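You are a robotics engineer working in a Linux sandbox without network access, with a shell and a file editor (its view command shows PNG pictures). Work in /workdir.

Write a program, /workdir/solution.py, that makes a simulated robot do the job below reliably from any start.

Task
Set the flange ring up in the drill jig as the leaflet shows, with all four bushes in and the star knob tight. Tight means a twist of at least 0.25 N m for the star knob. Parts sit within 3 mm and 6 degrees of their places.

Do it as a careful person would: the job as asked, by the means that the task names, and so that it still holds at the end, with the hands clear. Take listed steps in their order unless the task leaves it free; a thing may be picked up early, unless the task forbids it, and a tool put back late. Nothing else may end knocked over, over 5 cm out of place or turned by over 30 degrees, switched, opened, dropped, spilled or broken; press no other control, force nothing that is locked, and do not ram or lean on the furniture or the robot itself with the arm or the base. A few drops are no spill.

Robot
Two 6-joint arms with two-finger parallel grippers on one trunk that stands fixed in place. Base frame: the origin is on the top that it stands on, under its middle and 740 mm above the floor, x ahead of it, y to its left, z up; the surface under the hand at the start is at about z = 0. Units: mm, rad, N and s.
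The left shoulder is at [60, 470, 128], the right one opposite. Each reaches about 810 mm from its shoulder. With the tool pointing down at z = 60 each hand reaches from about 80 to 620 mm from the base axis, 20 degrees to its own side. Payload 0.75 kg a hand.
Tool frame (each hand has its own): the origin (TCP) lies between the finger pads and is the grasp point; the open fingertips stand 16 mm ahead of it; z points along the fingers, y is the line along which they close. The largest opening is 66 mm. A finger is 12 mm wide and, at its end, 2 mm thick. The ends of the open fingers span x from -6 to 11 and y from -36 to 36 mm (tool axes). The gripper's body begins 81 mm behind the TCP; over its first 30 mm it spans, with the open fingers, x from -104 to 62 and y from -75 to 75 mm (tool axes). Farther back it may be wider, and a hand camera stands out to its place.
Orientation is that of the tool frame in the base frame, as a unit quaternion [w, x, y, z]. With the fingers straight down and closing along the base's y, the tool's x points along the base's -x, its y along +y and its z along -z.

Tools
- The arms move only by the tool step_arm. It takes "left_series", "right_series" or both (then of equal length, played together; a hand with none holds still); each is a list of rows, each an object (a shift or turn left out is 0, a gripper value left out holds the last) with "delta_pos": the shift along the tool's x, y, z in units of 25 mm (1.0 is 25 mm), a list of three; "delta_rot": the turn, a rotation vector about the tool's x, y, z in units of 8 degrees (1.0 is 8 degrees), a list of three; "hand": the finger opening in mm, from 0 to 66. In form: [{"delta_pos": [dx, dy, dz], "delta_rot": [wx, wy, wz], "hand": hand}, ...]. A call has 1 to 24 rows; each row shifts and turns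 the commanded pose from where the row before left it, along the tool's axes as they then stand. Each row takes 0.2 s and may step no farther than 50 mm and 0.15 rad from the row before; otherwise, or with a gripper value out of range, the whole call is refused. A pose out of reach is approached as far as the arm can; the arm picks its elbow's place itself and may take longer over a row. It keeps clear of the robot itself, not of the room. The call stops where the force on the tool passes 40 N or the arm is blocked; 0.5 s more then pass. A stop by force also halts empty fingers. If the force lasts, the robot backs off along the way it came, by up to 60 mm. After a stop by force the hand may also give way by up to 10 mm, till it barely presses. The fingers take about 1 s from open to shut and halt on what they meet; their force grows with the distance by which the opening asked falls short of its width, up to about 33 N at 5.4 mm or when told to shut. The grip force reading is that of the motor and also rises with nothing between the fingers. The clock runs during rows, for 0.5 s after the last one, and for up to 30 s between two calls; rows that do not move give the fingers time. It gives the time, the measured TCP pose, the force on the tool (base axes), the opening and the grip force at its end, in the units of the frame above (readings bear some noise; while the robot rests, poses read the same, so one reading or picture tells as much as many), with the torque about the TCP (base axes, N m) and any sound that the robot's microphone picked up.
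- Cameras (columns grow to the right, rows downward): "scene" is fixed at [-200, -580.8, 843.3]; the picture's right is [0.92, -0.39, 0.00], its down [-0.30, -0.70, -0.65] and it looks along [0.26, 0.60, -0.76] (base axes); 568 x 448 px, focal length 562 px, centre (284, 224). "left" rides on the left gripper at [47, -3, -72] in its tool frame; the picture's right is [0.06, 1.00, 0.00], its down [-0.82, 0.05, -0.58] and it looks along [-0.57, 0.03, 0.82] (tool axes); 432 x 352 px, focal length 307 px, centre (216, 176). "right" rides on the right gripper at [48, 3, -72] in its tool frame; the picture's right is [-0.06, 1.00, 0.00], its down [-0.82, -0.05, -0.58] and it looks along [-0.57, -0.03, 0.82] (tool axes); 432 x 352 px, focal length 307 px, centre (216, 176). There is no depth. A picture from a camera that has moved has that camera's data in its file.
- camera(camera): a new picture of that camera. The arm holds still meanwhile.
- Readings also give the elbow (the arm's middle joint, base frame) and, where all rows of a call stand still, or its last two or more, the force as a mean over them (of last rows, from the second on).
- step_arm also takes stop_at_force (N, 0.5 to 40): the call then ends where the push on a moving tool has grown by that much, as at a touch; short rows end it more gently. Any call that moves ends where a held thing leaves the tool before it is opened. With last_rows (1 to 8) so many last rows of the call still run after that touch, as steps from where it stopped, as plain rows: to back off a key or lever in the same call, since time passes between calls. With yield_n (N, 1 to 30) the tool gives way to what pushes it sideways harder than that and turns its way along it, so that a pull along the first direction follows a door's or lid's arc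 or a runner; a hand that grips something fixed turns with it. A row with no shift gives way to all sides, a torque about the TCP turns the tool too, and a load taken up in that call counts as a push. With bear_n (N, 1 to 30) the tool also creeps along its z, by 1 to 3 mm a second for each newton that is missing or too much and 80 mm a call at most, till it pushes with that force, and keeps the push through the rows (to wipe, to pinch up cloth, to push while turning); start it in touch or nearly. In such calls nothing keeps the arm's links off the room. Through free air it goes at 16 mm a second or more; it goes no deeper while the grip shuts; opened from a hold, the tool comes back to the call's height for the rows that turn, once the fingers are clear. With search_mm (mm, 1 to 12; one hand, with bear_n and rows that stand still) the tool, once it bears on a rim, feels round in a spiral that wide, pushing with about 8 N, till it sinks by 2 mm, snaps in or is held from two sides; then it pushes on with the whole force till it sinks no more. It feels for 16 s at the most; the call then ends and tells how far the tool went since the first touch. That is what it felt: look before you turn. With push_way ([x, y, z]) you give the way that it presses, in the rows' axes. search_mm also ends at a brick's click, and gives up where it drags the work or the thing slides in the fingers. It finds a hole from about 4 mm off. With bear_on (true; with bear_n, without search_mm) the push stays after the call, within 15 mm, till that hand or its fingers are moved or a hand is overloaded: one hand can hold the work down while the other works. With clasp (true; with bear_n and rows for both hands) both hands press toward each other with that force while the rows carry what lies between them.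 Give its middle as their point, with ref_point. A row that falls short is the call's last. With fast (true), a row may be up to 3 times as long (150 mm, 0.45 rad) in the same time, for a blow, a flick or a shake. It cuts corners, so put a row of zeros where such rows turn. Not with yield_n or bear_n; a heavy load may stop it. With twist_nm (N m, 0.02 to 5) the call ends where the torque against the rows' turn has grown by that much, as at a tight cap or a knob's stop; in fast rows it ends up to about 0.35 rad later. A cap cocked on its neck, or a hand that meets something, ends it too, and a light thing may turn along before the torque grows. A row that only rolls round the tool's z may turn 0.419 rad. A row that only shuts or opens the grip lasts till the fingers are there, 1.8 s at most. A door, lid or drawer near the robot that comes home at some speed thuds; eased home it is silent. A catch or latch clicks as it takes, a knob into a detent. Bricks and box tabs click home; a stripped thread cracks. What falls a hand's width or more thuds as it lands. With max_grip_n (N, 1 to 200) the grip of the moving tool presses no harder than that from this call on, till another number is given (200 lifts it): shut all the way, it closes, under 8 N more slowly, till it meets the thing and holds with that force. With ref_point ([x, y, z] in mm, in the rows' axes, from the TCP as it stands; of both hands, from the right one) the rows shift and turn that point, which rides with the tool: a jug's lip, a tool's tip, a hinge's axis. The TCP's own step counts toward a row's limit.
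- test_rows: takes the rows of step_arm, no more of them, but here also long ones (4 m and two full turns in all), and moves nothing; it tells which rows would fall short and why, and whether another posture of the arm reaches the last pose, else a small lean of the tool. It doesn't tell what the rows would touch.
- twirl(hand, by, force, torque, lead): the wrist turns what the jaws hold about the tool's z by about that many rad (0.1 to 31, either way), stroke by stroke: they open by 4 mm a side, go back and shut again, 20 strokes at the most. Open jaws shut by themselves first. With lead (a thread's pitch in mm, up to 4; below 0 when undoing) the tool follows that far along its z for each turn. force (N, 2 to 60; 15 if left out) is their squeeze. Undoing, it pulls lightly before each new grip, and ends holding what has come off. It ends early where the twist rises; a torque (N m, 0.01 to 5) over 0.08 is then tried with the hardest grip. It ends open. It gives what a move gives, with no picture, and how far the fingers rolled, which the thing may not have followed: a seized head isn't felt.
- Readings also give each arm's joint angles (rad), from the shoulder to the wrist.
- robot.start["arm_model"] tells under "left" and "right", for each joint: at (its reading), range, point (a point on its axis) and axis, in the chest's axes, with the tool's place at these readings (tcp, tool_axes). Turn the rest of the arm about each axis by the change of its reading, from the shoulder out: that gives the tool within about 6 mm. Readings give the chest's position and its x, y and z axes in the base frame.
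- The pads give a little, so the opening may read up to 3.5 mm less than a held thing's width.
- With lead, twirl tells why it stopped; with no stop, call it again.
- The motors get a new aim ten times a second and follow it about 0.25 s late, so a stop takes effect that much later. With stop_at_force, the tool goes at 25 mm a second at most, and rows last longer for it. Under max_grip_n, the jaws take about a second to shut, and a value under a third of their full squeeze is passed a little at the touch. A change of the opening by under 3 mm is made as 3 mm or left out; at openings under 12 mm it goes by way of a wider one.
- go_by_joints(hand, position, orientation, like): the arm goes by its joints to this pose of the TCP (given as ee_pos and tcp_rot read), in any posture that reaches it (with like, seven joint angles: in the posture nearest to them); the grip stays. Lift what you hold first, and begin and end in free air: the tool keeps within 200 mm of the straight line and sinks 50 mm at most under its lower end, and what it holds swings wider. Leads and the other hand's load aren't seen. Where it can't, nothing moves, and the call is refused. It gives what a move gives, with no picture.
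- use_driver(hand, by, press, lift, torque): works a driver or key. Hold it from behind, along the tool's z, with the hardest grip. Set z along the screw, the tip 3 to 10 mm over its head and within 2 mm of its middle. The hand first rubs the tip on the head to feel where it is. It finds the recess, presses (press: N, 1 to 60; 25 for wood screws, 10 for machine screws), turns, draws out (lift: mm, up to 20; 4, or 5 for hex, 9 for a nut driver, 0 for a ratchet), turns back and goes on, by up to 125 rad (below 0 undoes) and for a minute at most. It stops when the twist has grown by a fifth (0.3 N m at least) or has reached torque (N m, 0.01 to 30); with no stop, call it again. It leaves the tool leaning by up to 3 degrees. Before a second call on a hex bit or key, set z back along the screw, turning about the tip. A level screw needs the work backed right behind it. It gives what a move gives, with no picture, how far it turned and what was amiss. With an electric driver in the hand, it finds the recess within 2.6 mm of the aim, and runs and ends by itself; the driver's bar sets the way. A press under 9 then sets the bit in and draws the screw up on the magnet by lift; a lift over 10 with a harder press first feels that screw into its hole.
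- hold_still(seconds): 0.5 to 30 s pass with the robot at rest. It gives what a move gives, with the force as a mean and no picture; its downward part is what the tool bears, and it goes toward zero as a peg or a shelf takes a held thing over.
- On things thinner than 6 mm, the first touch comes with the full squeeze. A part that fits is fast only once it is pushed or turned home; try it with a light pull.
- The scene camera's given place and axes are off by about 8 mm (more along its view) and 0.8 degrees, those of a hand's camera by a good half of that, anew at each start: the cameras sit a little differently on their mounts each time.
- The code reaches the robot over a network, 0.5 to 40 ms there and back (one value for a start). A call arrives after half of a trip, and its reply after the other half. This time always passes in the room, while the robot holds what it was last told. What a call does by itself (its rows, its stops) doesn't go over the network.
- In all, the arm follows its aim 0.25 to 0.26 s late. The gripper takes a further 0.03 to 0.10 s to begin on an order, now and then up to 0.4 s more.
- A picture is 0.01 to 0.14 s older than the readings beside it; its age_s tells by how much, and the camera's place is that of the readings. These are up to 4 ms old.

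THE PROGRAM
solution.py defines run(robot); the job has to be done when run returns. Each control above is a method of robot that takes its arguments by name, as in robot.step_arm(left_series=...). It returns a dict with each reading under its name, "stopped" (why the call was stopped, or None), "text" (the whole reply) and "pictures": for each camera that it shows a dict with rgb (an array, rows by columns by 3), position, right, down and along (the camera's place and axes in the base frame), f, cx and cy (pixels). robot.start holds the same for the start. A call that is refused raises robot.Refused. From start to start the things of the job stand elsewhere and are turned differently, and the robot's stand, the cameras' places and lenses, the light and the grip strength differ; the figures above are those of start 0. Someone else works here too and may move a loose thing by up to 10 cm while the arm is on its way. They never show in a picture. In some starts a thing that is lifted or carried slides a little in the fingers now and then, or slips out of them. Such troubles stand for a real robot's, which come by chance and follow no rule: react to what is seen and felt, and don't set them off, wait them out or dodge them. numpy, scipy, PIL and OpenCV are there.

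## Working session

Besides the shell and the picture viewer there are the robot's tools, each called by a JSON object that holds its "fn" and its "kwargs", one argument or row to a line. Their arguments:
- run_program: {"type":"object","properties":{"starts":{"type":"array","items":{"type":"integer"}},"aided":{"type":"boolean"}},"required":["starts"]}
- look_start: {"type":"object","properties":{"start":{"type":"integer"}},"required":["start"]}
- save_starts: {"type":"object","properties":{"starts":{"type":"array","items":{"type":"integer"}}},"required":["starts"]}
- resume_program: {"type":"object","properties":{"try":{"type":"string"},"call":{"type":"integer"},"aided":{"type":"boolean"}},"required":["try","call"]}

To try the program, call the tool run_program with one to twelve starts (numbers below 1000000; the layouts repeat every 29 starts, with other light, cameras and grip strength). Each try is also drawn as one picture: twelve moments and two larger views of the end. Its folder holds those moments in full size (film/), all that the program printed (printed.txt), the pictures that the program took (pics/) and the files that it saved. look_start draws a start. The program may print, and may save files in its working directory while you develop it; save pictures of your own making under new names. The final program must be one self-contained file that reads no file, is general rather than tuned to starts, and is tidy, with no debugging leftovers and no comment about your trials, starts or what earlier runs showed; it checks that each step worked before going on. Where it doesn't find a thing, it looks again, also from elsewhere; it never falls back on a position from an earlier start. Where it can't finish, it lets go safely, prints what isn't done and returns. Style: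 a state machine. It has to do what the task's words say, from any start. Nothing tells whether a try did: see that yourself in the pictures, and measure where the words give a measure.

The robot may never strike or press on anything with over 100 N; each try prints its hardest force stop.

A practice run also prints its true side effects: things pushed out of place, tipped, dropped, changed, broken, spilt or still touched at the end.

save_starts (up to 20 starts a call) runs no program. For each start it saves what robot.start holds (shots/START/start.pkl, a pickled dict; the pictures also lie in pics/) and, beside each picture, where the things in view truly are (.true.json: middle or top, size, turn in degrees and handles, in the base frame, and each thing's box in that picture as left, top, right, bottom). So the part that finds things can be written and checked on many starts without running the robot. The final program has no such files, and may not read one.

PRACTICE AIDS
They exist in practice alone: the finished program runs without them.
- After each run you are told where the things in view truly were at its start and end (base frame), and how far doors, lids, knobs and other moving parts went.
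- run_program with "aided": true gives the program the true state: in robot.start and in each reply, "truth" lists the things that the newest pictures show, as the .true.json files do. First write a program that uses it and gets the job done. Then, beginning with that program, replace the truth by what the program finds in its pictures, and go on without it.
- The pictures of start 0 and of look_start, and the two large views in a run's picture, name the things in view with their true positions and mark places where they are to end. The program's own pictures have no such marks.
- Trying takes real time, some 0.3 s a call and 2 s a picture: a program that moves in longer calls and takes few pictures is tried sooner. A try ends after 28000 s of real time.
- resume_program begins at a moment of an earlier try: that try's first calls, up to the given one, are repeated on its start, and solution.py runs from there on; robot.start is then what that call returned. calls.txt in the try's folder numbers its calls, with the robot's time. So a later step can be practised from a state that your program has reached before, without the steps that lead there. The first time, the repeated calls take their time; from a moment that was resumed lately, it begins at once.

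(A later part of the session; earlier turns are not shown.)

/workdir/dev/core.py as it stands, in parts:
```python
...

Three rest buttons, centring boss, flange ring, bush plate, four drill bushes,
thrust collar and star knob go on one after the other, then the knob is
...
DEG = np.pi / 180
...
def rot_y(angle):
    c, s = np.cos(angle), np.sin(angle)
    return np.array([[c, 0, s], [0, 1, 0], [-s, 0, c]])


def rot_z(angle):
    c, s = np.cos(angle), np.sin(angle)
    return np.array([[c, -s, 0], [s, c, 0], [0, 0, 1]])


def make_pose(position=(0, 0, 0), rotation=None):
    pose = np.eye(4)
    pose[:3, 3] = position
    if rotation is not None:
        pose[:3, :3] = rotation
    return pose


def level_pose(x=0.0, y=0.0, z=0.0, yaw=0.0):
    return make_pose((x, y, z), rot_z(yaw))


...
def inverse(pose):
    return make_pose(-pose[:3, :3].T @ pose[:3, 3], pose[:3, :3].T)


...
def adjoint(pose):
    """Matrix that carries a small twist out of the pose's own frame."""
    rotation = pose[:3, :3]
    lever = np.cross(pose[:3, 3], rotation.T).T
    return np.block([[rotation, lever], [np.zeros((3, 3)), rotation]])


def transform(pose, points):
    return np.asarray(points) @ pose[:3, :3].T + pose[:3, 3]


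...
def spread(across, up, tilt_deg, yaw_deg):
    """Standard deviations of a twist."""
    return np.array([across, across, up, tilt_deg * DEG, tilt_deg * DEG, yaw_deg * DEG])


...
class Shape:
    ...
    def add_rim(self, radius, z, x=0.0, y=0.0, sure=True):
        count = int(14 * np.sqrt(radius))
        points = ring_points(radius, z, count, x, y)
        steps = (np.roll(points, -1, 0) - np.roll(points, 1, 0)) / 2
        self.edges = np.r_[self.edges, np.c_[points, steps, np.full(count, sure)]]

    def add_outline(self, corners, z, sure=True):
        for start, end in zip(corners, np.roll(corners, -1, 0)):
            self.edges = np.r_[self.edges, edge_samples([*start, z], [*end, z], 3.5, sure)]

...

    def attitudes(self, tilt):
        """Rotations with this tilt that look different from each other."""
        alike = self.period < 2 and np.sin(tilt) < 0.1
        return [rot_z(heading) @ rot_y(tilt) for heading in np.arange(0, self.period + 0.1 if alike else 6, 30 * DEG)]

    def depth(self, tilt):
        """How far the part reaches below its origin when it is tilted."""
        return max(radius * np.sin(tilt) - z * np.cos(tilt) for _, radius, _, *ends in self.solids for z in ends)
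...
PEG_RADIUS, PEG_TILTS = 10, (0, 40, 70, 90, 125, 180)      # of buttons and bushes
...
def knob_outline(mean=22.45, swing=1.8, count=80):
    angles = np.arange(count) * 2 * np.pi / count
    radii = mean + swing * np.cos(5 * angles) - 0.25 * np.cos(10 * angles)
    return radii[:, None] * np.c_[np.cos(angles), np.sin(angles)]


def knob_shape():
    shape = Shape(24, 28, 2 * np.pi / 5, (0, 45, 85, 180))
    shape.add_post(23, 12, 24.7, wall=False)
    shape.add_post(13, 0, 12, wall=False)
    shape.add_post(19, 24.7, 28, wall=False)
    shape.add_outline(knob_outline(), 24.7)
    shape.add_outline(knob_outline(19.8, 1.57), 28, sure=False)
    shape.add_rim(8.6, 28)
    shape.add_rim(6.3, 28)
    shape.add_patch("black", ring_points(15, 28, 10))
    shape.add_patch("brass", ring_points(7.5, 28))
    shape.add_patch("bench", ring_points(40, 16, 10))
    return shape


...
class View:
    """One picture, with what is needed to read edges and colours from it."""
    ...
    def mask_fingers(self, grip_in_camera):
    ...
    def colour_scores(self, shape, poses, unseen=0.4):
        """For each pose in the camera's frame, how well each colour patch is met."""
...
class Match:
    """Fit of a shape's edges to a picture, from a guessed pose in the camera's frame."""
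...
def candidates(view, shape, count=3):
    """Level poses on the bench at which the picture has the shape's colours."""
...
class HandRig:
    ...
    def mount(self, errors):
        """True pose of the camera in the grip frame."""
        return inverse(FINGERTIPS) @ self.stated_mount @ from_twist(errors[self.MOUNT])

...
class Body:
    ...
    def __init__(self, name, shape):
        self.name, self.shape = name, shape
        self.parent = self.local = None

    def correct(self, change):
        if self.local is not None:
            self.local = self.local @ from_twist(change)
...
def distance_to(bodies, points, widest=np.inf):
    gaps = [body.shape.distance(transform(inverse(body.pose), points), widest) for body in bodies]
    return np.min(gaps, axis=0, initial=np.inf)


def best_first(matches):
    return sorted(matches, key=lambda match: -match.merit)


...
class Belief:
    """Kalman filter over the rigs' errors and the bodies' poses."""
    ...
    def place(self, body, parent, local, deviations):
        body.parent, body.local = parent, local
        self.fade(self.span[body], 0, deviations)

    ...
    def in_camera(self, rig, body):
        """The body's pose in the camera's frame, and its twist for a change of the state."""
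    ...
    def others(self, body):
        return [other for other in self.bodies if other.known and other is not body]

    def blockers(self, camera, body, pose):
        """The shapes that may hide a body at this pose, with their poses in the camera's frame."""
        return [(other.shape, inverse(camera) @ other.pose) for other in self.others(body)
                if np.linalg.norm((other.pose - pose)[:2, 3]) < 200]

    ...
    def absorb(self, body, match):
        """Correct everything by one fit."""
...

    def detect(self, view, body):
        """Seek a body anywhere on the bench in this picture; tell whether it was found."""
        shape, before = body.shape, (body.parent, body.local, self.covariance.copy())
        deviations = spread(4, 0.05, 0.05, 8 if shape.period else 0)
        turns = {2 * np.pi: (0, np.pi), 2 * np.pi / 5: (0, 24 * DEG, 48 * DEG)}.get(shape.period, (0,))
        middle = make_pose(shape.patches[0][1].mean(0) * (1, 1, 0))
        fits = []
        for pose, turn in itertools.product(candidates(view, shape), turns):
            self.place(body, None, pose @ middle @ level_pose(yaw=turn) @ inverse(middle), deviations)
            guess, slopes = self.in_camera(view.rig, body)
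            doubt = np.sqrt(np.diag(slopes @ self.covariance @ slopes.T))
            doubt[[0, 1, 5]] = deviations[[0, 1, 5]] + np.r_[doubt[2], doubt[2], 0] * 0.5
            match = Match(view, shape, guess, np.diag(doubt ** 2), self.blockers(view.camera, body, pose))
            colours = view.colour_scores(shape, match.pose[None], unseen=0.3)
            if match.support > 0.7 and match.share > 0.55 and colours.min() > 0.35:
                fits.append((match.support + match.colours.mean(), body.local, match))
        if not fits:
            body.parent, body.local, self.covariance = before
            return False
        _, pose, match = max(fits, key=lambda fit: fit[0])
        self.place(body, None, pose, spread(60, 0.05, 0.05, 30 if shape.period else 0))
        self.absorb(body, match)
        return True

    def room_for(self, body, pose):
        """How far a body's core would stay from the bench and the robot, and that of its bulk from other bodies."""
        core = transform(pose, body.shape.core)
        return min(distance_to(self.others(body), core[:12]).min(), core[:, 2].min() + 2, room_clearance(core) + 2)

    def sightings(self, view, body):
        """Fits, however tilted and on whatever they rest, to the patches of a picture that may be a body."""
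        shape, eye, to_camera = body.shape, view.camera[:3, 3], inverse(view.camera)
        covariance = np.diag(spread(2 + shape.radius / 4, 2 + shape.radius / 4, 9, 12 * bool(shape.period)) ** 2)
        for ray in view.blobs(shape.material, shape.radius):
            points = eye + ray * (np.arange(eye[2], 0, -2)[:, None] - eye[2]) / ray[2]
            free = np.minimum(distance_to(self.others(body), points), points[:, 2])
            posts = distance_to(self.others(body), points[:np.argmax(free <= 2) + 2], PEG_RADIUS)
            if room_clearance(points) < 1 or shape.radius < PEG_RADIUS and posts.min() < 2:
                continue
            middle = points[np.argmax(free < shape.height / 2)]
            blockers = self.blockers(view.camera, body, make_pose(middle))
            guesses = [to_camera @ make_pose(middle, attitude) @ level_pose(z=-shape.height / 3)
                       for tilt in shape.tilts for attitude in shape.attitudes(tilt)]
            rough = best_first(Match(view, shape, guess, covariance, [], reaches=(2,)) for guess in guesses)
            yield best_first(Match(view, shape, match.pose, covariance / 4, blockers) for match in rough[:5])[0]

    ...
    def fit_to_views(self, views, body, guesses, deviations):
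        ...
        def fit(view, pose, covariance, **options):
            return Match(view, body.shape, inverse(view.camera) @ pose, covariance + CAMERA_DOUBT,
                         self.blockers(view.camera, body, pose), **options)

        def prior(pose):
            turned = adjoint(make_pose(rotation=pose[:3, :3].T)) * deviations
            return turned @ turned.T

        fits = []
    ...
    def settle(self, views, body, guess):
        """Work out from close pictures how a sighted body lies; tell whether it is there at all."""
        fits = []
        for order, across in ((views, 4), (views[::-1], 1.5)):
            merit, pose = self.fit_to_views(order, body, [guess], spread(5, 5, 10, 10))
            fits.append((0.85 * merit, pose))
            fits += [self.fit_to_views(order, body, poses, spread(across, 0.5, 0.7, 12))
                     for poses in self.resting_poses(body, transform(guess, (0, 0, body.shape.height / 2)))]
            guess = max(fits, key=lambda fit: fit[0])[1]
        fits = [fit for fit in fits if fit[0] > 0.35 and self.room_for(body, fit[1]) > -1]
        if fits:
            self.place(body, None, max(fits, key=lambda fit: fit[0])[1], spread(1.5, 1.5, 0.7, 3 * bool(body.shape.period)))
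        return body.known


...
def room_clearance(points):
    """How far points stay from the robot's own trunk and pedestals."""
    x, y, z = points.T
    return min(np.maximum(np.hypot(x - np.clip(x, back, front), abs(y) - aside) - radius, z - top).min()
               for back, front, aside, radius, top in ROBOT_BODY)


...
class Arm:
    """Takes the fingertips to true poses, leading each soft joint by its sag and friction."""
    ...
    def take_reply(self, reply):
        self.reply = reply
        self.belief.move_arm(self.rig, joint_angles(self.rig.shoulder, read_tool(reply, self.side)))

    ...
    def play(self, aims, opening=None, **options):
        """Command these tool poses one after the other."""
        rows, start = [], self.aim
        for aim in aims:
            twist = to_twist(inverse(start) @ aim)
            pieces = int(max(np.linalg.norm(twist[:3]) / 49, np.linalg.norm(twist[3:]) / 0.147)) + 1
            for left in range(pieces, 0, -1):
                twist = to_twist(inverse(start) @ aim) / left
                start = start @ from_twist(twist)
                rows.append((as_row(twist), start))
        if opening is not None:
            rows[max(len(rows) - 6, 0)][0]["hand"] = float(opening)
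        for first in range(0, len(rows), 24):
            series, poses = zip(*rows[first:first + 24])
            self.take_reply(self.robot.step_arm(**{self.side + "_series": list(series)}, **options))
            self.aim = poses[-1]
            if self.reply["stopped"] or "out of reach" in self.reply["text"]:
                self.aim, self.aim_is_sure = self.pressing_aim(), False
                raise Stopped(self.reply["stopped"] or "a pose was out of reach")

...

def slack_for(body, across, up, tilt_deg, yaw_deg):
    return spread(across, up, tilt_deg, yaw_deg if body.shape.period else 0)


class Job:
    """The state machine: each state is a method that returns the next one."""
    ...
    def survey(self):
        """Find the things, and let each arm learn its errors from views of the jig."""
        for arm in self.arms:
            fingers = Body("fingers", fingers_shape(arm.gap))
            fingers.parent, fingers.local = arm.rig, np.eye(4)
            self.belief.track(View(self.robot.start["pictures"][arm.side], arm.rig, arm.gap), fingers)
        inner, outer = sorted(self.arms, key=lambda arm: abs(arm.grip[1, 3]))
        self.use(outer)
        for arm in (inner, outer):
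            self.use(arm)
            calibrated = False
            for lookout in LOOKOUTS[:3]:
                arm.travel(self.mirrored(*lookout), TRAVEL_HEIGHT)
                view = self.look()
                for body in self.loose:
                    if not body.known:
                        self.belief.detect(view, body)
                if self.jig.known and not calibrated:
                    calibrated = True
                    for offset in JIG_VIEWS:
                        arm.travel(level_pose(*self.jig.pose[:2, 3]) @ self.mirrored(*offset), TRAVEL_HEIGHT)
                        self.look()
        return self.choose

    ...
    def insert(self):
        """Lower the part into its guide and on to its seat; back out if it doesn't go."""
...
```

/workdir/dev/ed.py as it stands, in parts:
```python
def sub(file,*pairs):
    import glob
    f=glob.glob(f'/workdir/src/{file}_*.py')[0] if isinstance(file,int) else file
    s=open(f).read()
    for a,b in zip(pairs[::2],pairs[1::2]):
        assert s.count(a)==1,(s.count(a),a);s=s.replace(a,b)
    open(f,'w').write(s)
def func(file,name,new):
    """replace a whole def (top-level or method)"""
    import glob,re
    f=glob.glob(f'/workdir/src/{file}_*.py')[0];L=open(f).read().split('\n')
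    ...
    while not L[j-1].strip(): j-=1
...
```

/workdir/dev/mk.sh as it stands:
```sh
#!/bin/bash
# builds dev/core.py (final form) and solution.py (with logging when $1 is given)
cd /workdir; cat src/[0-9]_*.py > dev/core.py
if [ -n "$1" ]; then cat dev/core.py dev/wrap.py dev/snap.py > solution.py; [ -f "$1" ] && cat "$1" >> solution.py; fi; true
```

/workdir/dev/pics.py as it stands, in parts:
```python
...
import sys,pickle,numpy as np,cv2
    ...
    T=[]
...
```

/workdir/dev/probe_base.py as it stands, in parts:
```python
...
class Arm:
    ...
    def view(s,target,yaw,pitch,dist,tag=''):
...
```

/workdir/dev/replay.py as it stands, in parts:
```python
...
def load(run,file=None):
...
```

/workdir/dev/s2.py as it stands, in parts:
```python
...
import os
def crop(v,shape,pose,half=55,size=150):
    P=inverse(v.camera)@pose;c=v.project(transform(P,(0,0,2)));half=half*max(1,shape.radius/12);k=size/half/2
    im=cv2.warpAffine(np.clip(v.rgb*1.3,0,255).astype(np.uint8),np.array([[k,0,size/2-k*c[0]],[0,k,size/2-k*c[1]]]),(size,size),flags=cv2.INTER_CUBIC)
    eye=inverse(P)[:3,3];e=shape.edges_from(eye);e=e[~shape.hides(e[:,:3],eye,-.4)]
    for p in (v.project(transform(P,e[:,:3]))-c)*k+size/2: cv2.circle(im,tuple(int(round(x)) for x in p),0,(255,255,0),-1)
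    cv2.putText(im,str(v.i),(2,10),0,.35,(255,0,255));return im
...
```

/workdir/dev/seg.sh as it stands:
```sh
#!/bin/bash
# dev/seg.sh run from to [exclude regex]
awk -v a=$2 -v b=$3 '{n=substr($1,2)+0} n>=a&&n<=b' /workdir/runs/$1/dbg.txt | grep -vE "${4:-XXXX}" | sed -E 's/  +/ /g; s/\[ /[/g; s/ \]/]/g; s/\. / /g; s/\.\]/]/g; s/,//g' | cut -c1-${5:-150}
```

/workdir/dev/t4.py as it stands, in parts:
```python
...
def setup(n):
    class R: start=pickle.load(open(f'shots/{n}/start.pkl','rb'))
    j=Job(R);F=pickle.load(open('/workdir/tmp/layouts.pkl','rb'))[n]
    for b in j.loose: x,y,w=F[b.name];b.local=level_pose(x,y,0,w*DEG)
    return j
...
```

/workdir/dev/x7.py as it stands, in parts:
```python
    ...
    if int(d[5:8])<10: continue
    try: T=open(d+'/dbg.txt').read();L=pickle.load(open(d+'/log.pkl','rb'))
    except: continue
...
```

```bash
cd /workdir; python3 dev/pics.py 4 0.9 029_start3019 8 16 41 44; dev/seg.sh 029_start3029 290 345 '  [mM] (jig|rest|cent)' 130 | head -50
```

```text
[290] mv [142 -11 137] miss [0.6 0.5 0.5] [-0 -0.2 -0.3] F [0.2 -0.4 -0.6] gap 23.30
[292] mv [142 -11 129] miss [-0.2 -0 -0.1] [-0 0.1 -0.2] F [0.3 -0.4 -1.4] gap 23.30
[293] == insert | centring boss right t 516.80 tries 2
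[294] mv [142 -11 118] miss [0.5 -0.4 0.7] [0.1 0.1 -0.2] F [-0.5 0.2 -0.4] gap 23.30
[295] mv [142 -11 92] miss [-0.2 0.2 1.7] [0.1 0.1 -0.1] F [0.4 0.2 -0.5] gap 23.30
[296] mv [142 -11 66] miss [0.1 0.1 1.4] [0.2 0 -0] F [-0.5 1.4 0.8] gap 23.30
[297] mv [142 -11 46] miss [-0 0.3 2.6] [-0 0 -0] F [-1.0 0.1 6.3] gap 23.30
[297] == release | centring boss right t 524.60 tries 2
[299] fingers 32 32.30 0.20
[300] mv [142 -11 94] miss [-1.9 -1 0.4] [-0.1 0.3 -0.1] F [0.3 0.2 -1.6] gap 32.30
[300] == verify | centring boss right t 528.60 tries 2
[301] == plan | flange ring right t 528.60 tries 0
[303] plan right approach lean 0 roll 5 5 tilt 0 
[303] == approach | flange ring right t 528.60 tries 0
[305] mv [74 -315 64] miss [2.6 -0.6 0.1] [-0 -0.1 0.1] F [-0.5 -0.4 2.1] gap 66.00
[306] m flange ring True s 0.94 q 0.67 sh 0.81 c 0.89 [-1.7 -1.9 -0.8] [-0.1 0 -0]
[306] M flange ring True s 0.94 q 0.67 sh 0.81 c 0.89 [-1.7 -1.9 -0.8] [-0.1 0 -0]
[307] mv [73 -297 24] miss [0.5 -0.3 -0.1] [0.2 -0 0.2] F [-0.9 0.6 1.8] gap 34.10
[308] m flange ring False s 0.08 q 0.02 sh 0.47 c 0.30 [-0.2 -0.2 -0.1] [-0 -0 0]
[308] M flange ring False s 0.20 q 0.12 sh 0.46 c 0.52 [7.9 -11.3 0.2] [0 0 0]
[308] RETRY flange ring search
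[308] == search | flange ring right t 538.60 tries 1
[310] mv [46 -372 170] miss [-1.4 -0.6 0.1] [-0.2 0.3 -0.4] F [0.6 -0.1 -2.0] gap 66.00
[311] found flange ring [116 -334] 0
[314] mv [67 -325 111] miss [1.2 0.1 0.3] [0 -0.3 -0.2] F [-0.5 -0.4 1.6] gap 66.00
[318] mv [159 -359 111] miss [-1 0.5 -0.3] [0.2 0.2 0.2] F [0.0 -0.8 1.4] gap 66.00
[322] mv [99 -381 111] miss [1.5 -0.4 0.9] [-0.2 -0.3 -0.5] F [-0.3 -1.3 1.3] gap 66.00
[323] NOTE confirm False flange ring [116 -334 -0] 0
[326] mv [-34 -335 170] miss [-1.8 -0.9 -0.4] [-0.1 0.3 0.1] F [1.3 -1.2 -1.6] gap 66.00
[327] found flange ring [116 -334] 0
[329] mv [67 -325 111] miss [1.2 -0.2 -0.4] [0.1 -0.1 0] F [0.4 -1.1 0.8] gap 66.00
[333] mv [160 -359 111] miss [-0.4 1.9 0.1] [0 0.2 -0.3] F [-0.6 0.2 1.4] gap 66.00
[337] mv [99 -381 111] miss [0.3 -0 0.7] [0.1 -0.1 -0.2] F [0.1 -0.8 1.7] gap 66.00
[338] NOTE confirm False flange ring [116 -334 -0] 0
[341] mv [108 -310 170] miss [-2 -0.2 0.2] [-0.4 0.4 0.5] F [-0.2 -1.7 -1.9] gap 66.00
[342] found flange ring [116 -333] 0
[345] mv [67 -325 111] miss [1.4 -0.6 -0.6] [-0.1 -0.2 -0.3] F [0.4 -1.0 1.7] gap 66.00
```

View /workdir/tmp/a.png

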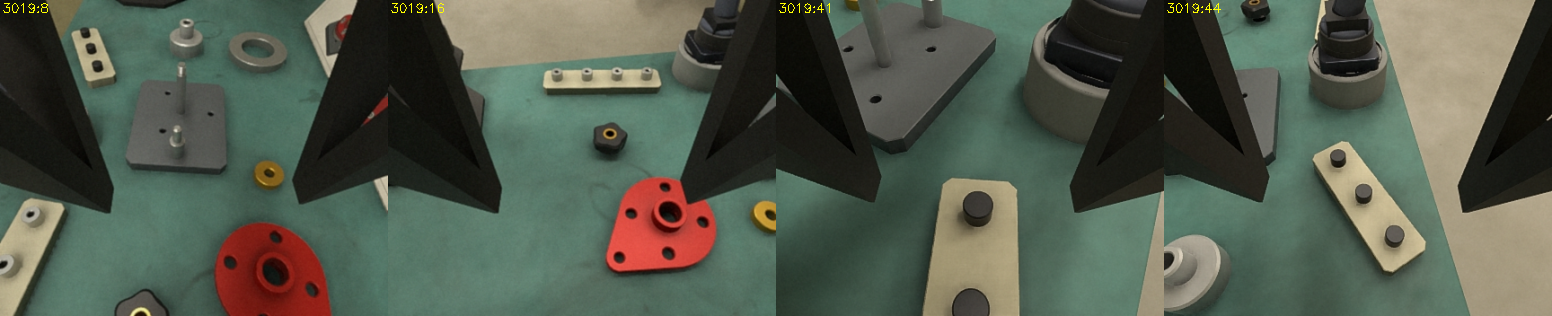

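```bash
cd /workdir; dev/seg.sh 029_start3061 312 342 '  [mM] (jig|rest|cent)' 130; python3 dev/tj.py 029_start3061 "flange ring" 312 345;  python3 dev/tj.py 029_start3061 "jig base" 1 345; python3 dev/pics.py 4 0.9 029_start3061 322 326 330 336 029_start3041 758 763 767 785
```

```text
[312] fingers 32 31.50 0.10
[313] mv [153 -49 95] miss [-2 0.4 1.1] [0.2 0.2 -0.2] F [-0.8 0.6 -1.1] gap 31.50
[313] == verify | centring boss left t 598.90 tries 0
[314] == plan | flange ring left t 598.90 tries 0
[316] plan left approach lean 0 roll -13 3 tilt 0 
[316] == approach | flange ring left t 598.90 tries 0
[318] mv [293 283 64] miss [-1.3 0.8 0.5] [0.3 0.1 -0] F [1.4 0.0 2.2] gap 65.50
[319] m flange ring True s 0.95 q 0.59 sh 0.74 c 0.97 [0.8 3 -1] [0.1 -0.2 -0]
[319] M flange ring True s 0.95 q 0.59 sh 0.74 c 0.97 [0.8 3 -1] [0.1 -0.2 -0]
[320] mv [306 270 24] miss [-2.3 -0.3 -0.4] [0.1 -0 -0.1] F [-1.9 2.7 0.1] gap 33.50
[321] m flange ring True s 0.91 q 0.56 sh 0.33 c 0.73 [-0.5 0.3 0.2] [0 -0.1 -0]
[321] M flange ring True s 0.98 q 0.56 sh 0.33 c 0.73 [-0.6 0.5 0.4] [0 -0.1 0]
[321] == pick | flange ring left t 608.90 tries 0
[322] mv [306 270 7] miss [0.4 1 -1.1] [0.1 -0 0.2] F [0.5 -0.4 1.7] gap 33.50
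[323] mv [306 270 6] miss [-0.3 -0.6 -0.2] [-0.2 0.1 0] F [0.8 -0.8 1.7] gap 33.50
[324] fingers 0 21.80 26.30
[325] mv [305 270 45] miss [-1.7 -2 -0.4] [-0.3 0.4 -0.2] F [0.5 -0.1 -8.4] gap 21.80
[325] == carry | flange ring left t 615.10 tries 0
[326] m flange ring True s 1.00 q 0.79 sh 0.20 c 0.66 [0.6 -0.8 0.2] [-1.2 -1 0]
[326] M flange ring True s 1.00 q 0.72 sh 0.20 c 0.65 [0.7 -0.6 -0.2] [-0.4 -1 0]
[326] M flange ring True s 1.00 q 0.80 sh 0.20 c 0.66 [0.6 -0.8 0.2] [-1.3 -0.9 0]
[329] mv [191 -36 117] miss [1 -0.8 4.3] [-0.8 0.5 0.2] F [1.3 -6.9 -5.2] gap 21.80
[329] == align | flange ring left t 622.60 tries 0
[330] m flange ring True s 0.94 q 0.69 sh 0.20 c 0.70 [0 0.1 -0.1] [0.1 -0 0]
[330] M flange ring True s 0.94 q 0.69 sh 0.20 c 0.70 [0 0.1 -0.2] [0.2 -0.1 0]
[330] M flange ring True s 0.94 q 0.69 sh 0.20 c 0.70 [0 0.1 -0.2] [0.2 -0.1 0]
[331] mv [191 -36 59] miss [-0.9 -0 -3.9] [-0 0.2 -0] F [-0.4 4.1 -6.5] gap 21.80
[332] m flange ring True s 0.97 q 0.70 sh 0.20 c 0.70 [-0.1 0 0] [0 0.4 -0]
[332] M flange ring True s 1.00 q 0.70 sh 0.20 c 0.70 [-0.3 0 0.4] [-0.2 0.9 -0]
[332] M flange ring True s 1.00 q 0.69 sh 0.20 c 0.70 [-0.3 0 0.3] [-0.1 0.8 -0]
[333] mv [191 -37 51] miss [-0.5 -1 1.2] [0.1 0.2 -0] F [0.5 0.1 -4.8] gap 21.80
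[334] m flange ring True s 1.00 q 0.74 sh 0.20 c 0.70 [0 0 -0] [0.1 0 -0]
[334] M flange ring True s 1.00 q 0.74 sh 0.20 c 0.70 [0 0 -0] [0.1 0 -0]
[334] M flange ring True s 1.00 q 0.73 sh 0.20 c 0.70 [-0 0 0] [0.1 0.1 -0]
[335] mv [191 -37 52] miss [-0.7 0.7 -0.9] [0.2 0 -0.2] F [-0.5 1.8 -5.7] gap 21.80
[336] mv [191 -37 51] miss [-0.2 -0 -0.5] [0.1 0 0] F [-0.6 2.1 -5.8] gap 21.80
[336] == insert | flange ring left t 629.90 tries 0
[337] mv [191 -37 40] miss [0.4 -0.9 2.2] [-0.2 0 0.1] F [-0.2 0.2 -0.6] gap 21.80
[338] mv [191 -37 37] miss [0.4 -0.9 5] [-0.3 0 -0.1] F [0.3 1.4 12.7] gap 21.80
[338] == release | flange ring left t 633.10 tries 0
[340] fingers 28 27.80 0.10
[341] mv [194 -37 87] miss [-0.3 -0.1 -0] [0.1 0 -0] F [-0.1 1.6 -1.0] gap 27.80
[341] == verify | flange ring left t 637.20 tries 0
[342] m flange ring True s 0.70 q 0.36 sh 0.38 c 0.73 [0.7 0.8 -0.2] [0.1 0.1 -0]
312@597:[275,251,8]t0 325@615:[273,248,47]t3 328@621:[160,-43,127]t2 329@623:[157,-47,123]t2 331@626:[155,-46,56]t1 333@628:[155,-46,53]t2 337@632:[156,-46,44]t3 340@635:[157,-46,40]t8
1@1:[155,-53,47]t0 127@288:[155,-59,47]t0
```

View /workdir/tmp/a.png

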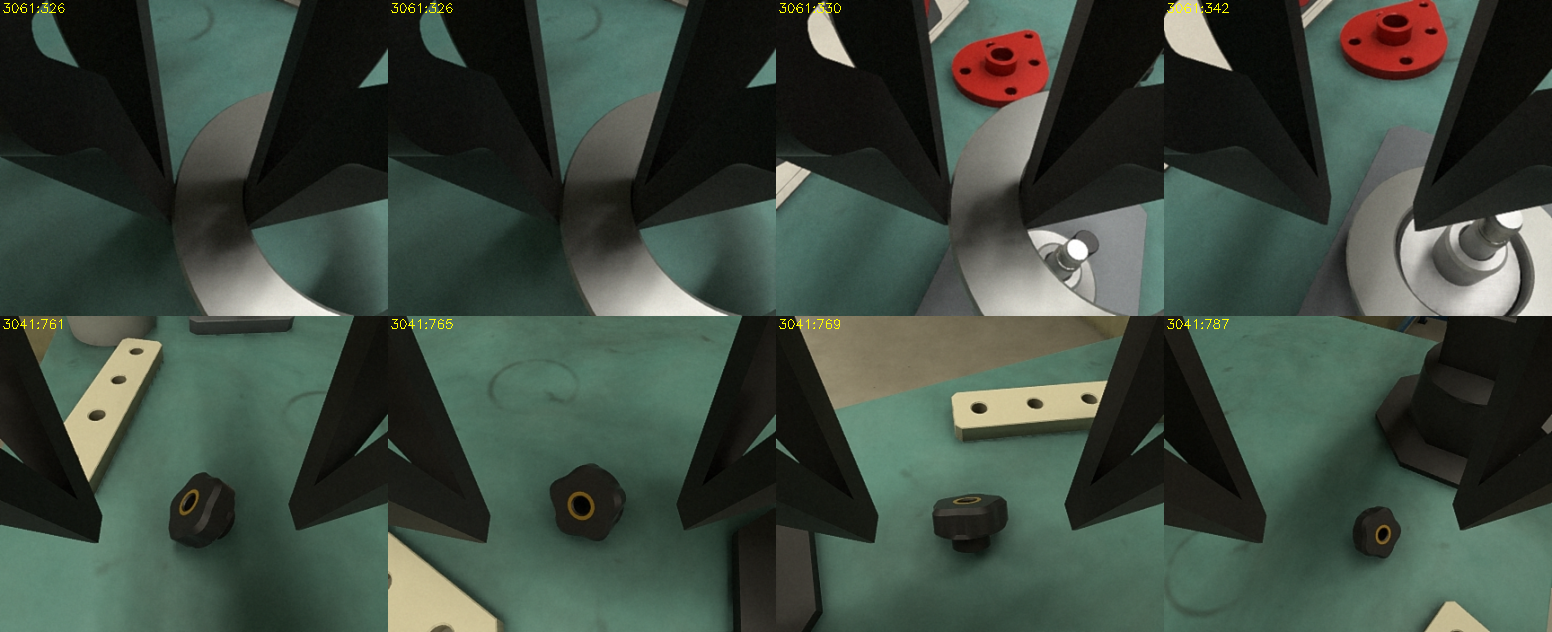

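```bash
cd /workdir; export OMP_NUM_THREADS=1; dev/mk.sh; python3 dev/s1.py runs/029_start3041 | tail -11 | cut -c1-170; python3 dev/s2.py 029_start3041 761 027_start1041 567; cat dev/replay2.py; cat dev/snap.py
```

```text
3041 761 tar knob 3 False T [  91 -274   18] t48 | 0.26 r4 False [ 83 -268  15] t179 h-146 | alt 0.23 t48 | loose 0.26 t163 2s
3041 776 tar knob 3 False T [  91 -274   18] t48 | 0.27 r2 False [ 91 -267  13] t180 h-138 | alt 0.24 t48 | loose 0.35 t174 2s
3041 797 tar knob 3 False T False | 0.25 r7 False [200 -11 31] t179 h90 | alt 0.16 t1 | loose 0.19 t173 5s
3041 811 tar knob 3 False T [  91 -274   18] t48 | 0.26 r4 False [ 85 -267  15] t180 h-99 | alt 0.19 t0 | loose 0.32 t170 2s
3041 824 tar knob 3 False T False | 0.24 r6 False [199 -11 29] t180 h72 | alt 0.14 t0 | loose 0.23 t169 5s
3041 839 tar knob 3 False T [  91 -274   18] t48 | 0.26 r4 False [ 87 -265  15] t180 h-71 | alt 0.20 t1 | loose 0.23 t175 2s
3041 855 tar knob 3 False T False | 0.24 r6 False [199 -11 29] t180 h-176 | alt 0.15 t0 | loose 0.20 t164 3s
3041 873 tar knob 3 False T False | 0.31 r-0 False [200 107 29] t179 h-158 | alt 0.21 t0 | loose 0.29 t178 3s
3041 893 tar knob 3 False T False | 0.31 r4 False [207 107 30] t180 h-55 | alt 0.21 t1 | loose 0.25 t168 3s
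3041 915 tar knob 3 False T False | 0.06 r4 False [ 93 -301  13] t1 h54 | alt 0.05 t85 | loose 0.13 t22 2s
3041 959 tar knob 3 False T [  91 -274   18] t48 | 0.25 r2 False [ 90 -266  13] t180 h-19 | alt 0.21 t1 | loose 0.24 t163 2s
# tolerant replay, only to exercise code paths: python3 dev/replay2.py runs/NNN_startS [max calls]
import sys,os;sys.path.insert(0,'/workdir/dev')
import replay
class F(replay.Fake):
    def __getattr__(s,n):
        def g(**k):
            if n=='test_rows': return {'text':'ok'}
            j=s.i+1
            ok=lambda e:(e[0]=='camera')==(n=='camera') and e[0]!='test_rows' and not isinstance(e[2],str) and (n!='camera' or k['camera'] in e[2]['pictures'])
            while j<len(s.L) and not ok(s.L[j]): j+=1
            if j>=min(len(s.L),int(sys.argv[2])): raise replay.End('end')
            if n=='camera' or not any(e[0]=='camera' for e in s.L[s.i+1:j]): s.i=j
            else: j=max(i for i in range(s.i+1) if ok(s.L[i]))
            return s.L[j][2]
        return g
m,r=replay.load(sys.argv[1],'/workdir/solution.py');r=F(r.L);os.chdir('/workdir/tmp');m.run(r)

# records the pictures of each search and confirm, with the truth
_SN=[];_on=[None]
def _sn_look(view,s):
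    if _on[0]:
        _SN.append(dict(kind=_on[0],i=len(_LOG)-1,name=s.lost.name if s.lost else s.part.name,camera=view.camera,usable=view.usable,tint=view.rig.bench_tint,group=_on[1:],
            bodies={b.name:b.pose for b in s.belief.bodies if b.known}))
        _pickle.dump([dict(d,usable=np.packbits(d['usable'])) for d in _SN],open('snap.pkl','wb'))
_patch(Job,'look',after=_sn_look)
def _sn_wrap(name):
    f=getattr(Job,name)
    def g(s,*a):
        old=list(_on);_on[:]=[name,len(_LOG),*a[1:]]
        try: return f(s,*a)
        finally: _on[:]=old
    g.__name__=name;setattr(Job,name,g)
_sn_wrap('search');_sn_wrap('confirm')
```

View /workdir/tmp/a.png

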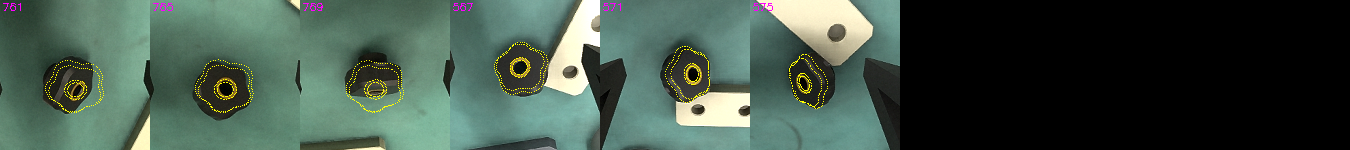

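```bash
cd /workdir; export OMP_NUM_THREADS=1; python3 - <<'E'
import sys;sys.path.insert(0,'dev')
from ed import *
sub(1,'radii = mean + swing * np.cos(5 * angles)','radii = mean - swing * np.cos(5 * angles)','(0, 45, 85, 180)','(0, 48, 85, 180)','''    shape.add_rim(8.6, 28)
''','''    shape.add_rim(12.7, 0.3)
    shape.add_rim(8.6, 28)
''')
sub(3,'''        self.parent = self.local = None

    def correct''','''        self.parent = self.local = None
        self.score = 0.0      # of the fit by which it was found on the bench

    def correct''','''        """How far a body's core would stay from the bench and the robot, and that of its bulk from other bodies."""
        core = transform(pose, body.shape.core)
        return min(distance_to(self.others(body), core[:12]).min(), core[:, 2].min() + 2, room_clearance(core) + 2)
''','''        """How far a body's inner points would stay from other bodies, the bench and the robot."""
        core = transform(pose, body.shape.core)
        return min(distance_to(self.others(body), core[:12]).min(), core[:, 2].min() + 2,
                   room_clearance(core.mean(0, keepdims=True)) + 2)
''')
func(3,'detect','''
    def detect(self, view, body):
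        """Seek a body anywhere on the bench in this picture; tell whether it was found.

        Of two places for one body, and of two bodies in one place, the better fit is kept."""
        shape, before = body.shape, (body.parent, body.local, self.covariance.copy())
        deviations = spread(4, 0.05, 0.05, 8 if shape.period else 0)
        turns = {2 * np.pi: (0, np.pi), 2 * np.pi / 5: (0, 24 * DEG, 48 * DEG)}.get(shape.period, (0,))
        middle = make_pose(shape.patches[0][1].mean(0) * (1, 1, 0))
        fits, to_beat = [], body.score * body.known
        for pose, turn in itertools.product(candidates(view, shape), turns):
            self.place(body, None, pose @ middle @ level_pose(yaw=turn) @ inverse(middle), deviations)
            guess, slopes = self.in_camera(view.rig, body)
            doubt = np.sqrt(np.diag(slopes @ self.covariance @ slopes.T))
            doubt[[0, 1, 5]] = deviations[[0, 1, 5]] + np.r_[doubt[2], doubt[2], 0] * 0.5
            match = Match(view, shape, guess, np.diag(doubt ** 2), self.blockers(view.camera, body, pose))
            colours = view.colour_scores(shape, match.pose[None], unseen=0.3)
            score = match.support + colours.mean()
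            if match.support > 0.7 and match.share > 0.55 and colours.min() > 0.35 and score > to_beat:
                fits.append((score, body.local, match))
        if not fits:
            body.parent, body.local, self.covariance = before
            return False
        body.score, pose, match = max(fits, key=lambda fit: fit[0])
        self.place(body, None, pose, spread(60, 0.05, 0.05, 30 if shape.period else 0))
        self.absorb(body, match)
        core = transform(body.pose, shape.core)
        for other in self.others(body):
            if other.parent is None and other.score and distance_to([other], core).min() < -3:
                min(body, other, key=lambda each: each.score).local = None
        return body.known
''')
sub(5,'''                for body in self.loose:
                    if not body.known:
                        self.belief.detect(view, body)
''','''                for body in self.loose:
                    if body is not self.jig or not body.known:
                        self.belief.detect(view, body)
''')
E
dev/mk.sh
cat > dev/x8.py <<'E'
# survey replay: x8.py runs...
import sys,pickle,types,time;sys.path.insert(0,'dev')
from core import *
LAY=pickle.load(open('tmp/layouts.pkl','rb'))
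ev=[];d0=Belief.detect
def det(s,v,b):
    old=b.pose[:2,3] if b.known else None;sc=b.score;K=[o for o in s.bodies if o.known and o.parent is None];r=d0(s,v,b)
    if r and old is not None and np.linalg.norm(b.pose[:2,3]-old)>20: ev.append(f'{b.name} {old.round()}{sc:.2f}->{b.pose[:2,3].round()}{b.score:.2f}')
    if b.score!=sc and not r: ev.append(f'{b.name} rejected {b.score:.2f}')
    ev.extend(f'{o.name} {o.score:.2f} ousted by {b.name} {b.score:.2f}' for o in K if not o.known)
    return r
Belief.detect=det
for run in sys.argv[1:]:
    L=pickle.load(open(run+'/log.pkl','rb'));ev.clear();t0=time.time()
    cams=[i for i,e in enumerate(L) if e[0]=='camera']
    job=Job(types.SimpleNamespace(start=L[0][2]))
    def look(s):
        i=cams.pop(0);r=next(L[j][2] for j in range(i,0,-1) if L[j][0]=='step_arm');s.take_reply(r)
        v=View(L[i][2]['pictures'][s.side],s.rig,s.gap);v.mask_fingers(inverse(s.rig.mount(s.rig.errors)));return v
    Arm.look=look;Arm.travel=lambda *a:0
    try: job.survey()
    except (KeyError,IndexError): print(run,'skip');continue
    T={}
    for e in L[:40]:
        for t in (e[2].get('truth') or []) if not isinstance(e[2],str) else []: T.setdefault(t['name'],t)
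    E=[(np.linalg.norm(transform(b.pose,({'jig base':13,'bush plate':16}.get(b.name,0),0,0))[:2]-T[b.name]['centre'][:2]) if b.known else 999,b.name) for b in job.loose if b.name in T]
    print(run[5:].replace('start',''),'%.0f %s'%max(E) if E and max(E)[0]>20 else '','%.2f'%min(b.score for b in job.loose),*ev,flush=True)
E
R=$(ls -d runs/01[7-9]_* runs/02[6-9]_*); (timeout 570 python3 dev/x8.py $(echo $R | tr ' ' '\n' | awk 'NR%2') > tmp/o3 2>&1 &  timeout 570 python3 dev/x8.py $(echo $R | tr ' ' '\n' | awk 'NR%2==0') > tmp/o4 2>&1; wait); cat tmp/o[34] | sort | awk 'NF>2'; cat tmp/o[34] | awk 'NF==2{print $2}' | sort -n | paste -s
```

```text
  File "/workdir/dev/x8.py", line 14, in <module>
018_2009 999 bush stand 0.00
018_2013 999 bush stand 0.00
018_5 999 bush stand 0.00
026_12 999 bush stand 0.00
026_8 999 bush stand 0.00
029_3061 999 button stand 0.00
FileNotFoundError: [Errno 2] No such file or directory: 'runs/019_start2015/log.pkl'
Traceback (most recent call last):
1.60	1.64	1.68	1.77	1.77	1.78	1.79	1.80	1.80	1.81	1.82	1.83	1.83	1.84	1.86	1.87	1.87	1.88	1.88	1.89	1.89	1.89	1.90	1.90	1.90	1.91	1.91	1.91	1.91	1.91	1.91	1.92	1.92	1.93	1.94	1.95
```

```bash
cd /workdir; export OMP_NUM_THREADS=1; cat tmp/o[34] | cut -d' ' -f1 | sed 's/_/_start/' > tmp/done; R=$(ls runs/01[07-9]_*/log.pkl runs/02[6-9]_*/log.pkl | xargs -n1 dirname | grep -vwFf <(grep start tmp/done)); echo $R | wc -w; (timeout 570 python3 dev/x8.py $(echo $R | tr ' ' '\n' | awk 'NR%2') > tmp/o1 2>&1 &  timeout 570 python3 dev/x8.py $(echo $R | tr ' ' '\n' | awk 'NR%2==0') > tmp/o2 2>&1; wait); cat tmp/o[12] | sort | awk 'NF>2'; cat tmp/o[12] | awk 'NF==2{print $2}' | sort -n | paste -s; grep "found .* stand" runs/{018_start5,026_start8,026_start12,029_start3061}/dbg.txt;  python3 dev/s1.py runs/029_start3041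 runs/027_start1041 runs/028_start2003| grep knob | cut -c1-150
```

```text
30
026_11  1.83 centring boss [248. 200.]1.62->[255. 242.]1.88
026_21 999 bush stand 0.00 button stand [295. 138.]1.34->[ 269. -248.]2.00
026_9 999 bush stand 0.00
028_2017 999 centring boss 0.00 centring boss rejected 1.47
029_3019  1.88 bush stand 1.50 ousted by button stand 1.77
1.54	1.67	1.72	1.76	1.77	1.77	1.81	1.82	1.85	1.85	1.85	1.87	1.87	1.88	1.88	1.88	1.88	1.89	1.89	1.89	1.89	1.91	1.93	1.94	1.94
runs/018_start5/dbg.txt:[16] found button stand [ 32. 246.] 66
runs/018_start5/dbg.txt:[212] found bush stand [  45. -201.] 68
runs/026_start8/dbg.txt:[16] found button stand [ 287. -182.] 126
runs/026_start8/dbg.txt:[210] found bush stand [291.  80.] 68
runs/026_start12/dbg.txt:[16] found button stand [ 270. -295.] 70
runs/026_start12/dbg.txt:[231] found bush stand [293. 131.] 96
runs/029_start3061/dbg.txt:[16] found bush stand [ -10. -247.] 88
runs/029_start3061/dbg.txt:[49] found button stand [117. 123.] 104
3041 761 tar knob 3 False T [  91 -274   18] t48 | 0.24 r0 False [ 95 -261  12] t180 h-96 | alt 0.22 t49 | loose 0.21 t162 3s
3041 776 tar knob 3 False T [  91 -274   18] t48 | 0.25 r1 False [ 92 -260  13] t179 h-91 | alt 0.25 t49 | loose 0.26 t174 3s
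3041 797 tar knob 3 False T False | 0.17 r7 False [190 -23 31] t179 h145 | alt 0.15 t0 | loose 0.14 t5 7s
3041 811 tar knob 3 False T [  91 -274   18] t48 | 0.22 r8 False [ 93 -272  18] t49 h166 | alt 0.21 t180 | loose 0.33 t49 3s
3041 824 tar knob 3 False T False | 0.14 r12 False [198 -19 36] t48 h-108 | alt 0.14 t180 | loose 0.11 t55 6s
3041 839 tar knob 3 False T [  91 -274   18] t48 | 0.23 r4 False [ 94 -262  15] t179 h-172 | alt 0.20 t2 | loose 0.20 t8 2s
3041 855 tar knob 3 False T False | 0.16 r6 False [195 -16 29] t180 h16 | alt 0.16 t0 | loose 0.15 t160 4s
3041 873 tar knob 3 False T False | 0.29 r-2 False [194 111 33] t180 h25 | alt 0.22 t0 | loose 0.24 t160 4s
3041 893 tar knob 3 False T False | 0.25 r-0 False [203 103 30] t180 h80 | alt 0.21 t0 | loose 0.27 t177 3s
3041 915 tar knob 3 False T False | 0.09 r4 False [ 94 -298  15] t180 h156 | alt 0.06 t0 | loose 0.11 t30 2s
3041 959 tar knob 3 False T [  91 -274   18] t48 | 0.23 r1 False [ 93 -261  12] t179 h18 | alt 0.21 t1 | loose 0.19 t12 2s
1041 567 tar knob 3 True T [ 107 -140   18] t49 | 0.29 r9 =t49 [ 110 -137  19] t48 h-88 | alt 0.23 t179 | loose 0.50 t49 3s
2003 671 tar knob 3 True T [ 163 -290   14] t0 | 0.50 r4 =t1 [ 162 -287  13] t1 h31 | alt 0.23 t180 | loose 0.50 t1 3s
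```

```bash
cd /workdir; export OMP_NUM_THREADS=1; python3 - <<'E'
import sys;sys.path.insert(0,'dev')
from ed import *
sub(1,'radii = mean - swing * np.cos(5 * angles)','radii = mean + swing * np.cos(5 * angles)')
func(1,'attitudes','''
    def attitudes(self, tilt):
        """Rotations with this tilt that look different from each other."""
        headings = np.arange(0, 360, 30) if self.period > 2 or np.sin(tilt) > 0.1 else [0]
        spins = (0, 24, 48) if 0 < self.period < 2 else [0]
        return [rot_z(heading * DEG) @ rot_y(tilt) @ rot_z(spin * DEG) for heading in headings for spin in spins]
''')
sub(3,'''            turned = adjoint(make_pose(rotation=pose[:3, :3].T)) * deviations
            return turned @ turned.T
''','''            turned = adjoint(make_pose(rotation=pose[:3, :3].T)) * deviations
            return turned @ turned.T + np.diag(slack_for(body, 0, 0, 0, 8) ** 2)
''','''def best_first(''','''def slack_for(body, across, up, tilt_deg, yaw_deg):
    return spread(across, up, tilt_deg, yaw_deg if body.shape.period else 0)


def best_first(''','spread(2 + shape.radius / 4, 2 + shape.radius / 4, 9, 12 * bool(shape.period))','slack_for(body, 2 + shape.radius / 4, 2 + shape.radius / 4, 9, 12)',
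'spread(1.5, 1.5, 0.7, 3 * bool(body.shape.period))','slack_for(body, 1.5, 1.5, 0.7, 3)','spread(4, 0.05, 0.05, 8 if shape.period else 0)','slack_for(body, 4, 0.05, 0.05, 8)',
'spread(60, 0.05, 0.05, 30 if shape.period else 0)','slack_for(body, 60, 0.05, 0.05, 30)')
sub(5,'''def slack_for(body, across, up, tilt_deg, yaw_deg):
    return spread(across, up, tilt_deg, yaw_deg if body.shape.period else 0)


''','')
E
dev/mk.sh; python3 dev/s1.py runs/029_start3041 runs/027_start1041 runs/028_start2003| grep knob | cut -c1-150;  python3 dev/s2.py 029_start3041 761 776 839
```

```text
3041 761 tar knob 3 False T [  91 -274   18] t48 | 0.31 r7 False [ 93 -272  17] t49 h164 | alt 0.23 t179 | loose 0.32 t48 3s
3041 776 tar knob 3 False T [  91 -274   18] t48 | 0.34 r7 False [ 94 -271  17] t49 h164 | alt 0.22 t179 | loose 0.34 t49 3s
3041 797 tar knob 3 False T False | 0.19 r8 False [182 -24 31] t179 h96 | alt 0.16 t48 | loose 0.20 t157 9s
3041 811 tar knob 3 False T [  91 -274   18] t48 | 0.32 r7 False [ 93 -272  17] t49 h164 | alt 0.23 t179 | loose 0.33 t48 3s
3041 824 tar knob 3 False T False | 0.15 r7 False [195 -18 31] t180 h-25 | alt 0.14 t0 | loose 0.14 t155 6s
3041 839 tar knob 3 False T [  91 -274   18] t48 | 0.27 r6 False [ 96 -272  16] t47 h164 | alt 0.22 t179 | loose 0.32 t48 3s
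3041 855 tar knob 3 False T False | 0.18 r9 False [202 -10 32] t180 h101 | alt 0.16 t0 | loose 0.18 t178 4s
3041 873 tar knob 3 False T False | 0.28 r1 False [199 110 29] t179 h68 | alt 0.22 t0 | loose 0.24 t161 4s
3041 893 tar knob 3 False T False | 0.27 r-0 False [203 104 30] t179 h83 | alt 0.22 t0 | loose 0.20 t154 4s
3041 915 tar knob 3 False T False | 0.07 r4 False [ 93 -299  15] t180 h10 | alt 0.07 t1 | loose 0.15 t25 3s
3041 959 tar knob 3 False T [  91 -274   18] t48 | 0.32 r7 False [ 93 -272  17] t49 h164 | alt 0.22 t180 | loose 0.33 t48 3s
1041 567 tar knob 3 True T [ 107 -140   18] t49 | 0.50 r7 =t49 [ 110 -136  17] t49 h-87 | alt 0.23 t2 | loose 0.50 t49 4s
2003 671 tar knob 3 True T [ 163 -290   14] t0 | 0.50 r4 =t1 [ 162 -287  13] t1 h31 | alt 0.23 t179 | loose 0.50 t1 3s
```

View /workdir/tmp/a.png

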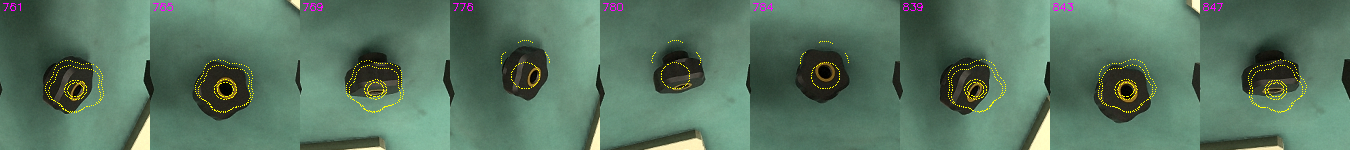

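```bash
cd /workdir; export OMP_NUM_THREADS=1; python3 - <<'E'
import sys;sys.path.insert(0,'dev')
from ed import *
sub(1,'''    shape.add_rim(12.7, 0.3)
''','''    shape.add_outline(knob_outline(), 12.3, sure=False)
    shape.add_rim(12.7, 0.3)
''')
sub(3,'''        fits = [fit for fit in fits if fit[0] > 0.35 and''','''        enough = 0.35 if body.shape.radius < PEG_RADIUS else 0.28
        fits = [fit for fit in fits if fit[0] > enough and''')
sub('/workdir/dev/s2.py','half=55,size=150):',"half=int(os.environ.get('H',55)),size=int(os.environ.get('S',150))):")
E
dev/mk.sh; python3 dev/s1.py runs/029_start3041 runs/027_start1041 runs/028_start2003| grep knob | cut -c1-150; H=32 S=260 N=6 python3 dev/s2.py 029_start3041 761 027_start1041 567
```

```text
3041 761 tar knob 3 True T [  91 -274   18] t48 | 0.31 r7 =t49 [ 93 -272  17] t49 h164 | alt 0.22 t180 | loose 0.31 t48 3s
3041 776 tar knob 3 True T [  91 -274   18] t48 | 0.33 r7 =t48 [ 94 -271  17] t48 h164 | alt 0.22 t1 | loose 0.34 t48 3s
3041 797 tar knob 3 False T False | 0.17 r7 False [194 -19 30] t179 h109 | alt 0.15 t48 | loose 0.16 t172 8s
3041 811 tar knob 3 False T [  91 -274   18] t48 | 0.26 r6 False [ 97 -271  17] t47 h164 | alt 0.22 t179 | loose 0.32 t48 4s
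3041 824 tar knob 3 False T False | 0.16 r7 False [200 -14 30] t180 h-147 | alt 0.14 t48 | loose 0.15 t173 8s
3041 839 tar knob 3 False T [  91 -274   18] t48 | 0.26 r6 False [ 96 -272  16] t47 h164 | alt 0.24 t180 | loose 0.32 t48 4s
3041 855 tar knob 3 False T False | 0.18 r9 False [195 -13 32] t179 h90 | alt 0.16 t0 | loose 0.17 t161 5s
3041 873 tar knob 3 False T False | 0.24 r0 False [197 112 29] t180 h-65 | alt 0.20 t1 | loose 0.23 t169 5s
3041 893 tar knob 3 False T False | 0.22 r1 False [204 107 31] t179 h92 | alt 0.20 t0 | loose 0.21 t172 6s
3041 915 tar knob 3 False T False | 0.06 r5 False [ 100 -301  14] t1 h72 | alt 0.05 t49 | loose 0.10 t33 4s
3041 959 tar knob 3 True T [  91 -274   18] t48 | 0.32 r7 =t48 [ 93 -272  17] t48 h164 | alt 0.23 t180 | loose 0.32 t48 4s
1041 567 tar knob 3 True T [ 107 -140   18] t49 | 0.49 r6 =t49 [ 110 -136  17] t49 h-87 | alt 0.24 t180 | loose 0.49 t49 4s
2003 671 tar knob 3 True T [ 163 -290   14] t0 | 0.50 r3 =t0 [ 162 -286  12] t0 h-15 | alt 0.36 t179 | loose 0.50 t0 4s
```

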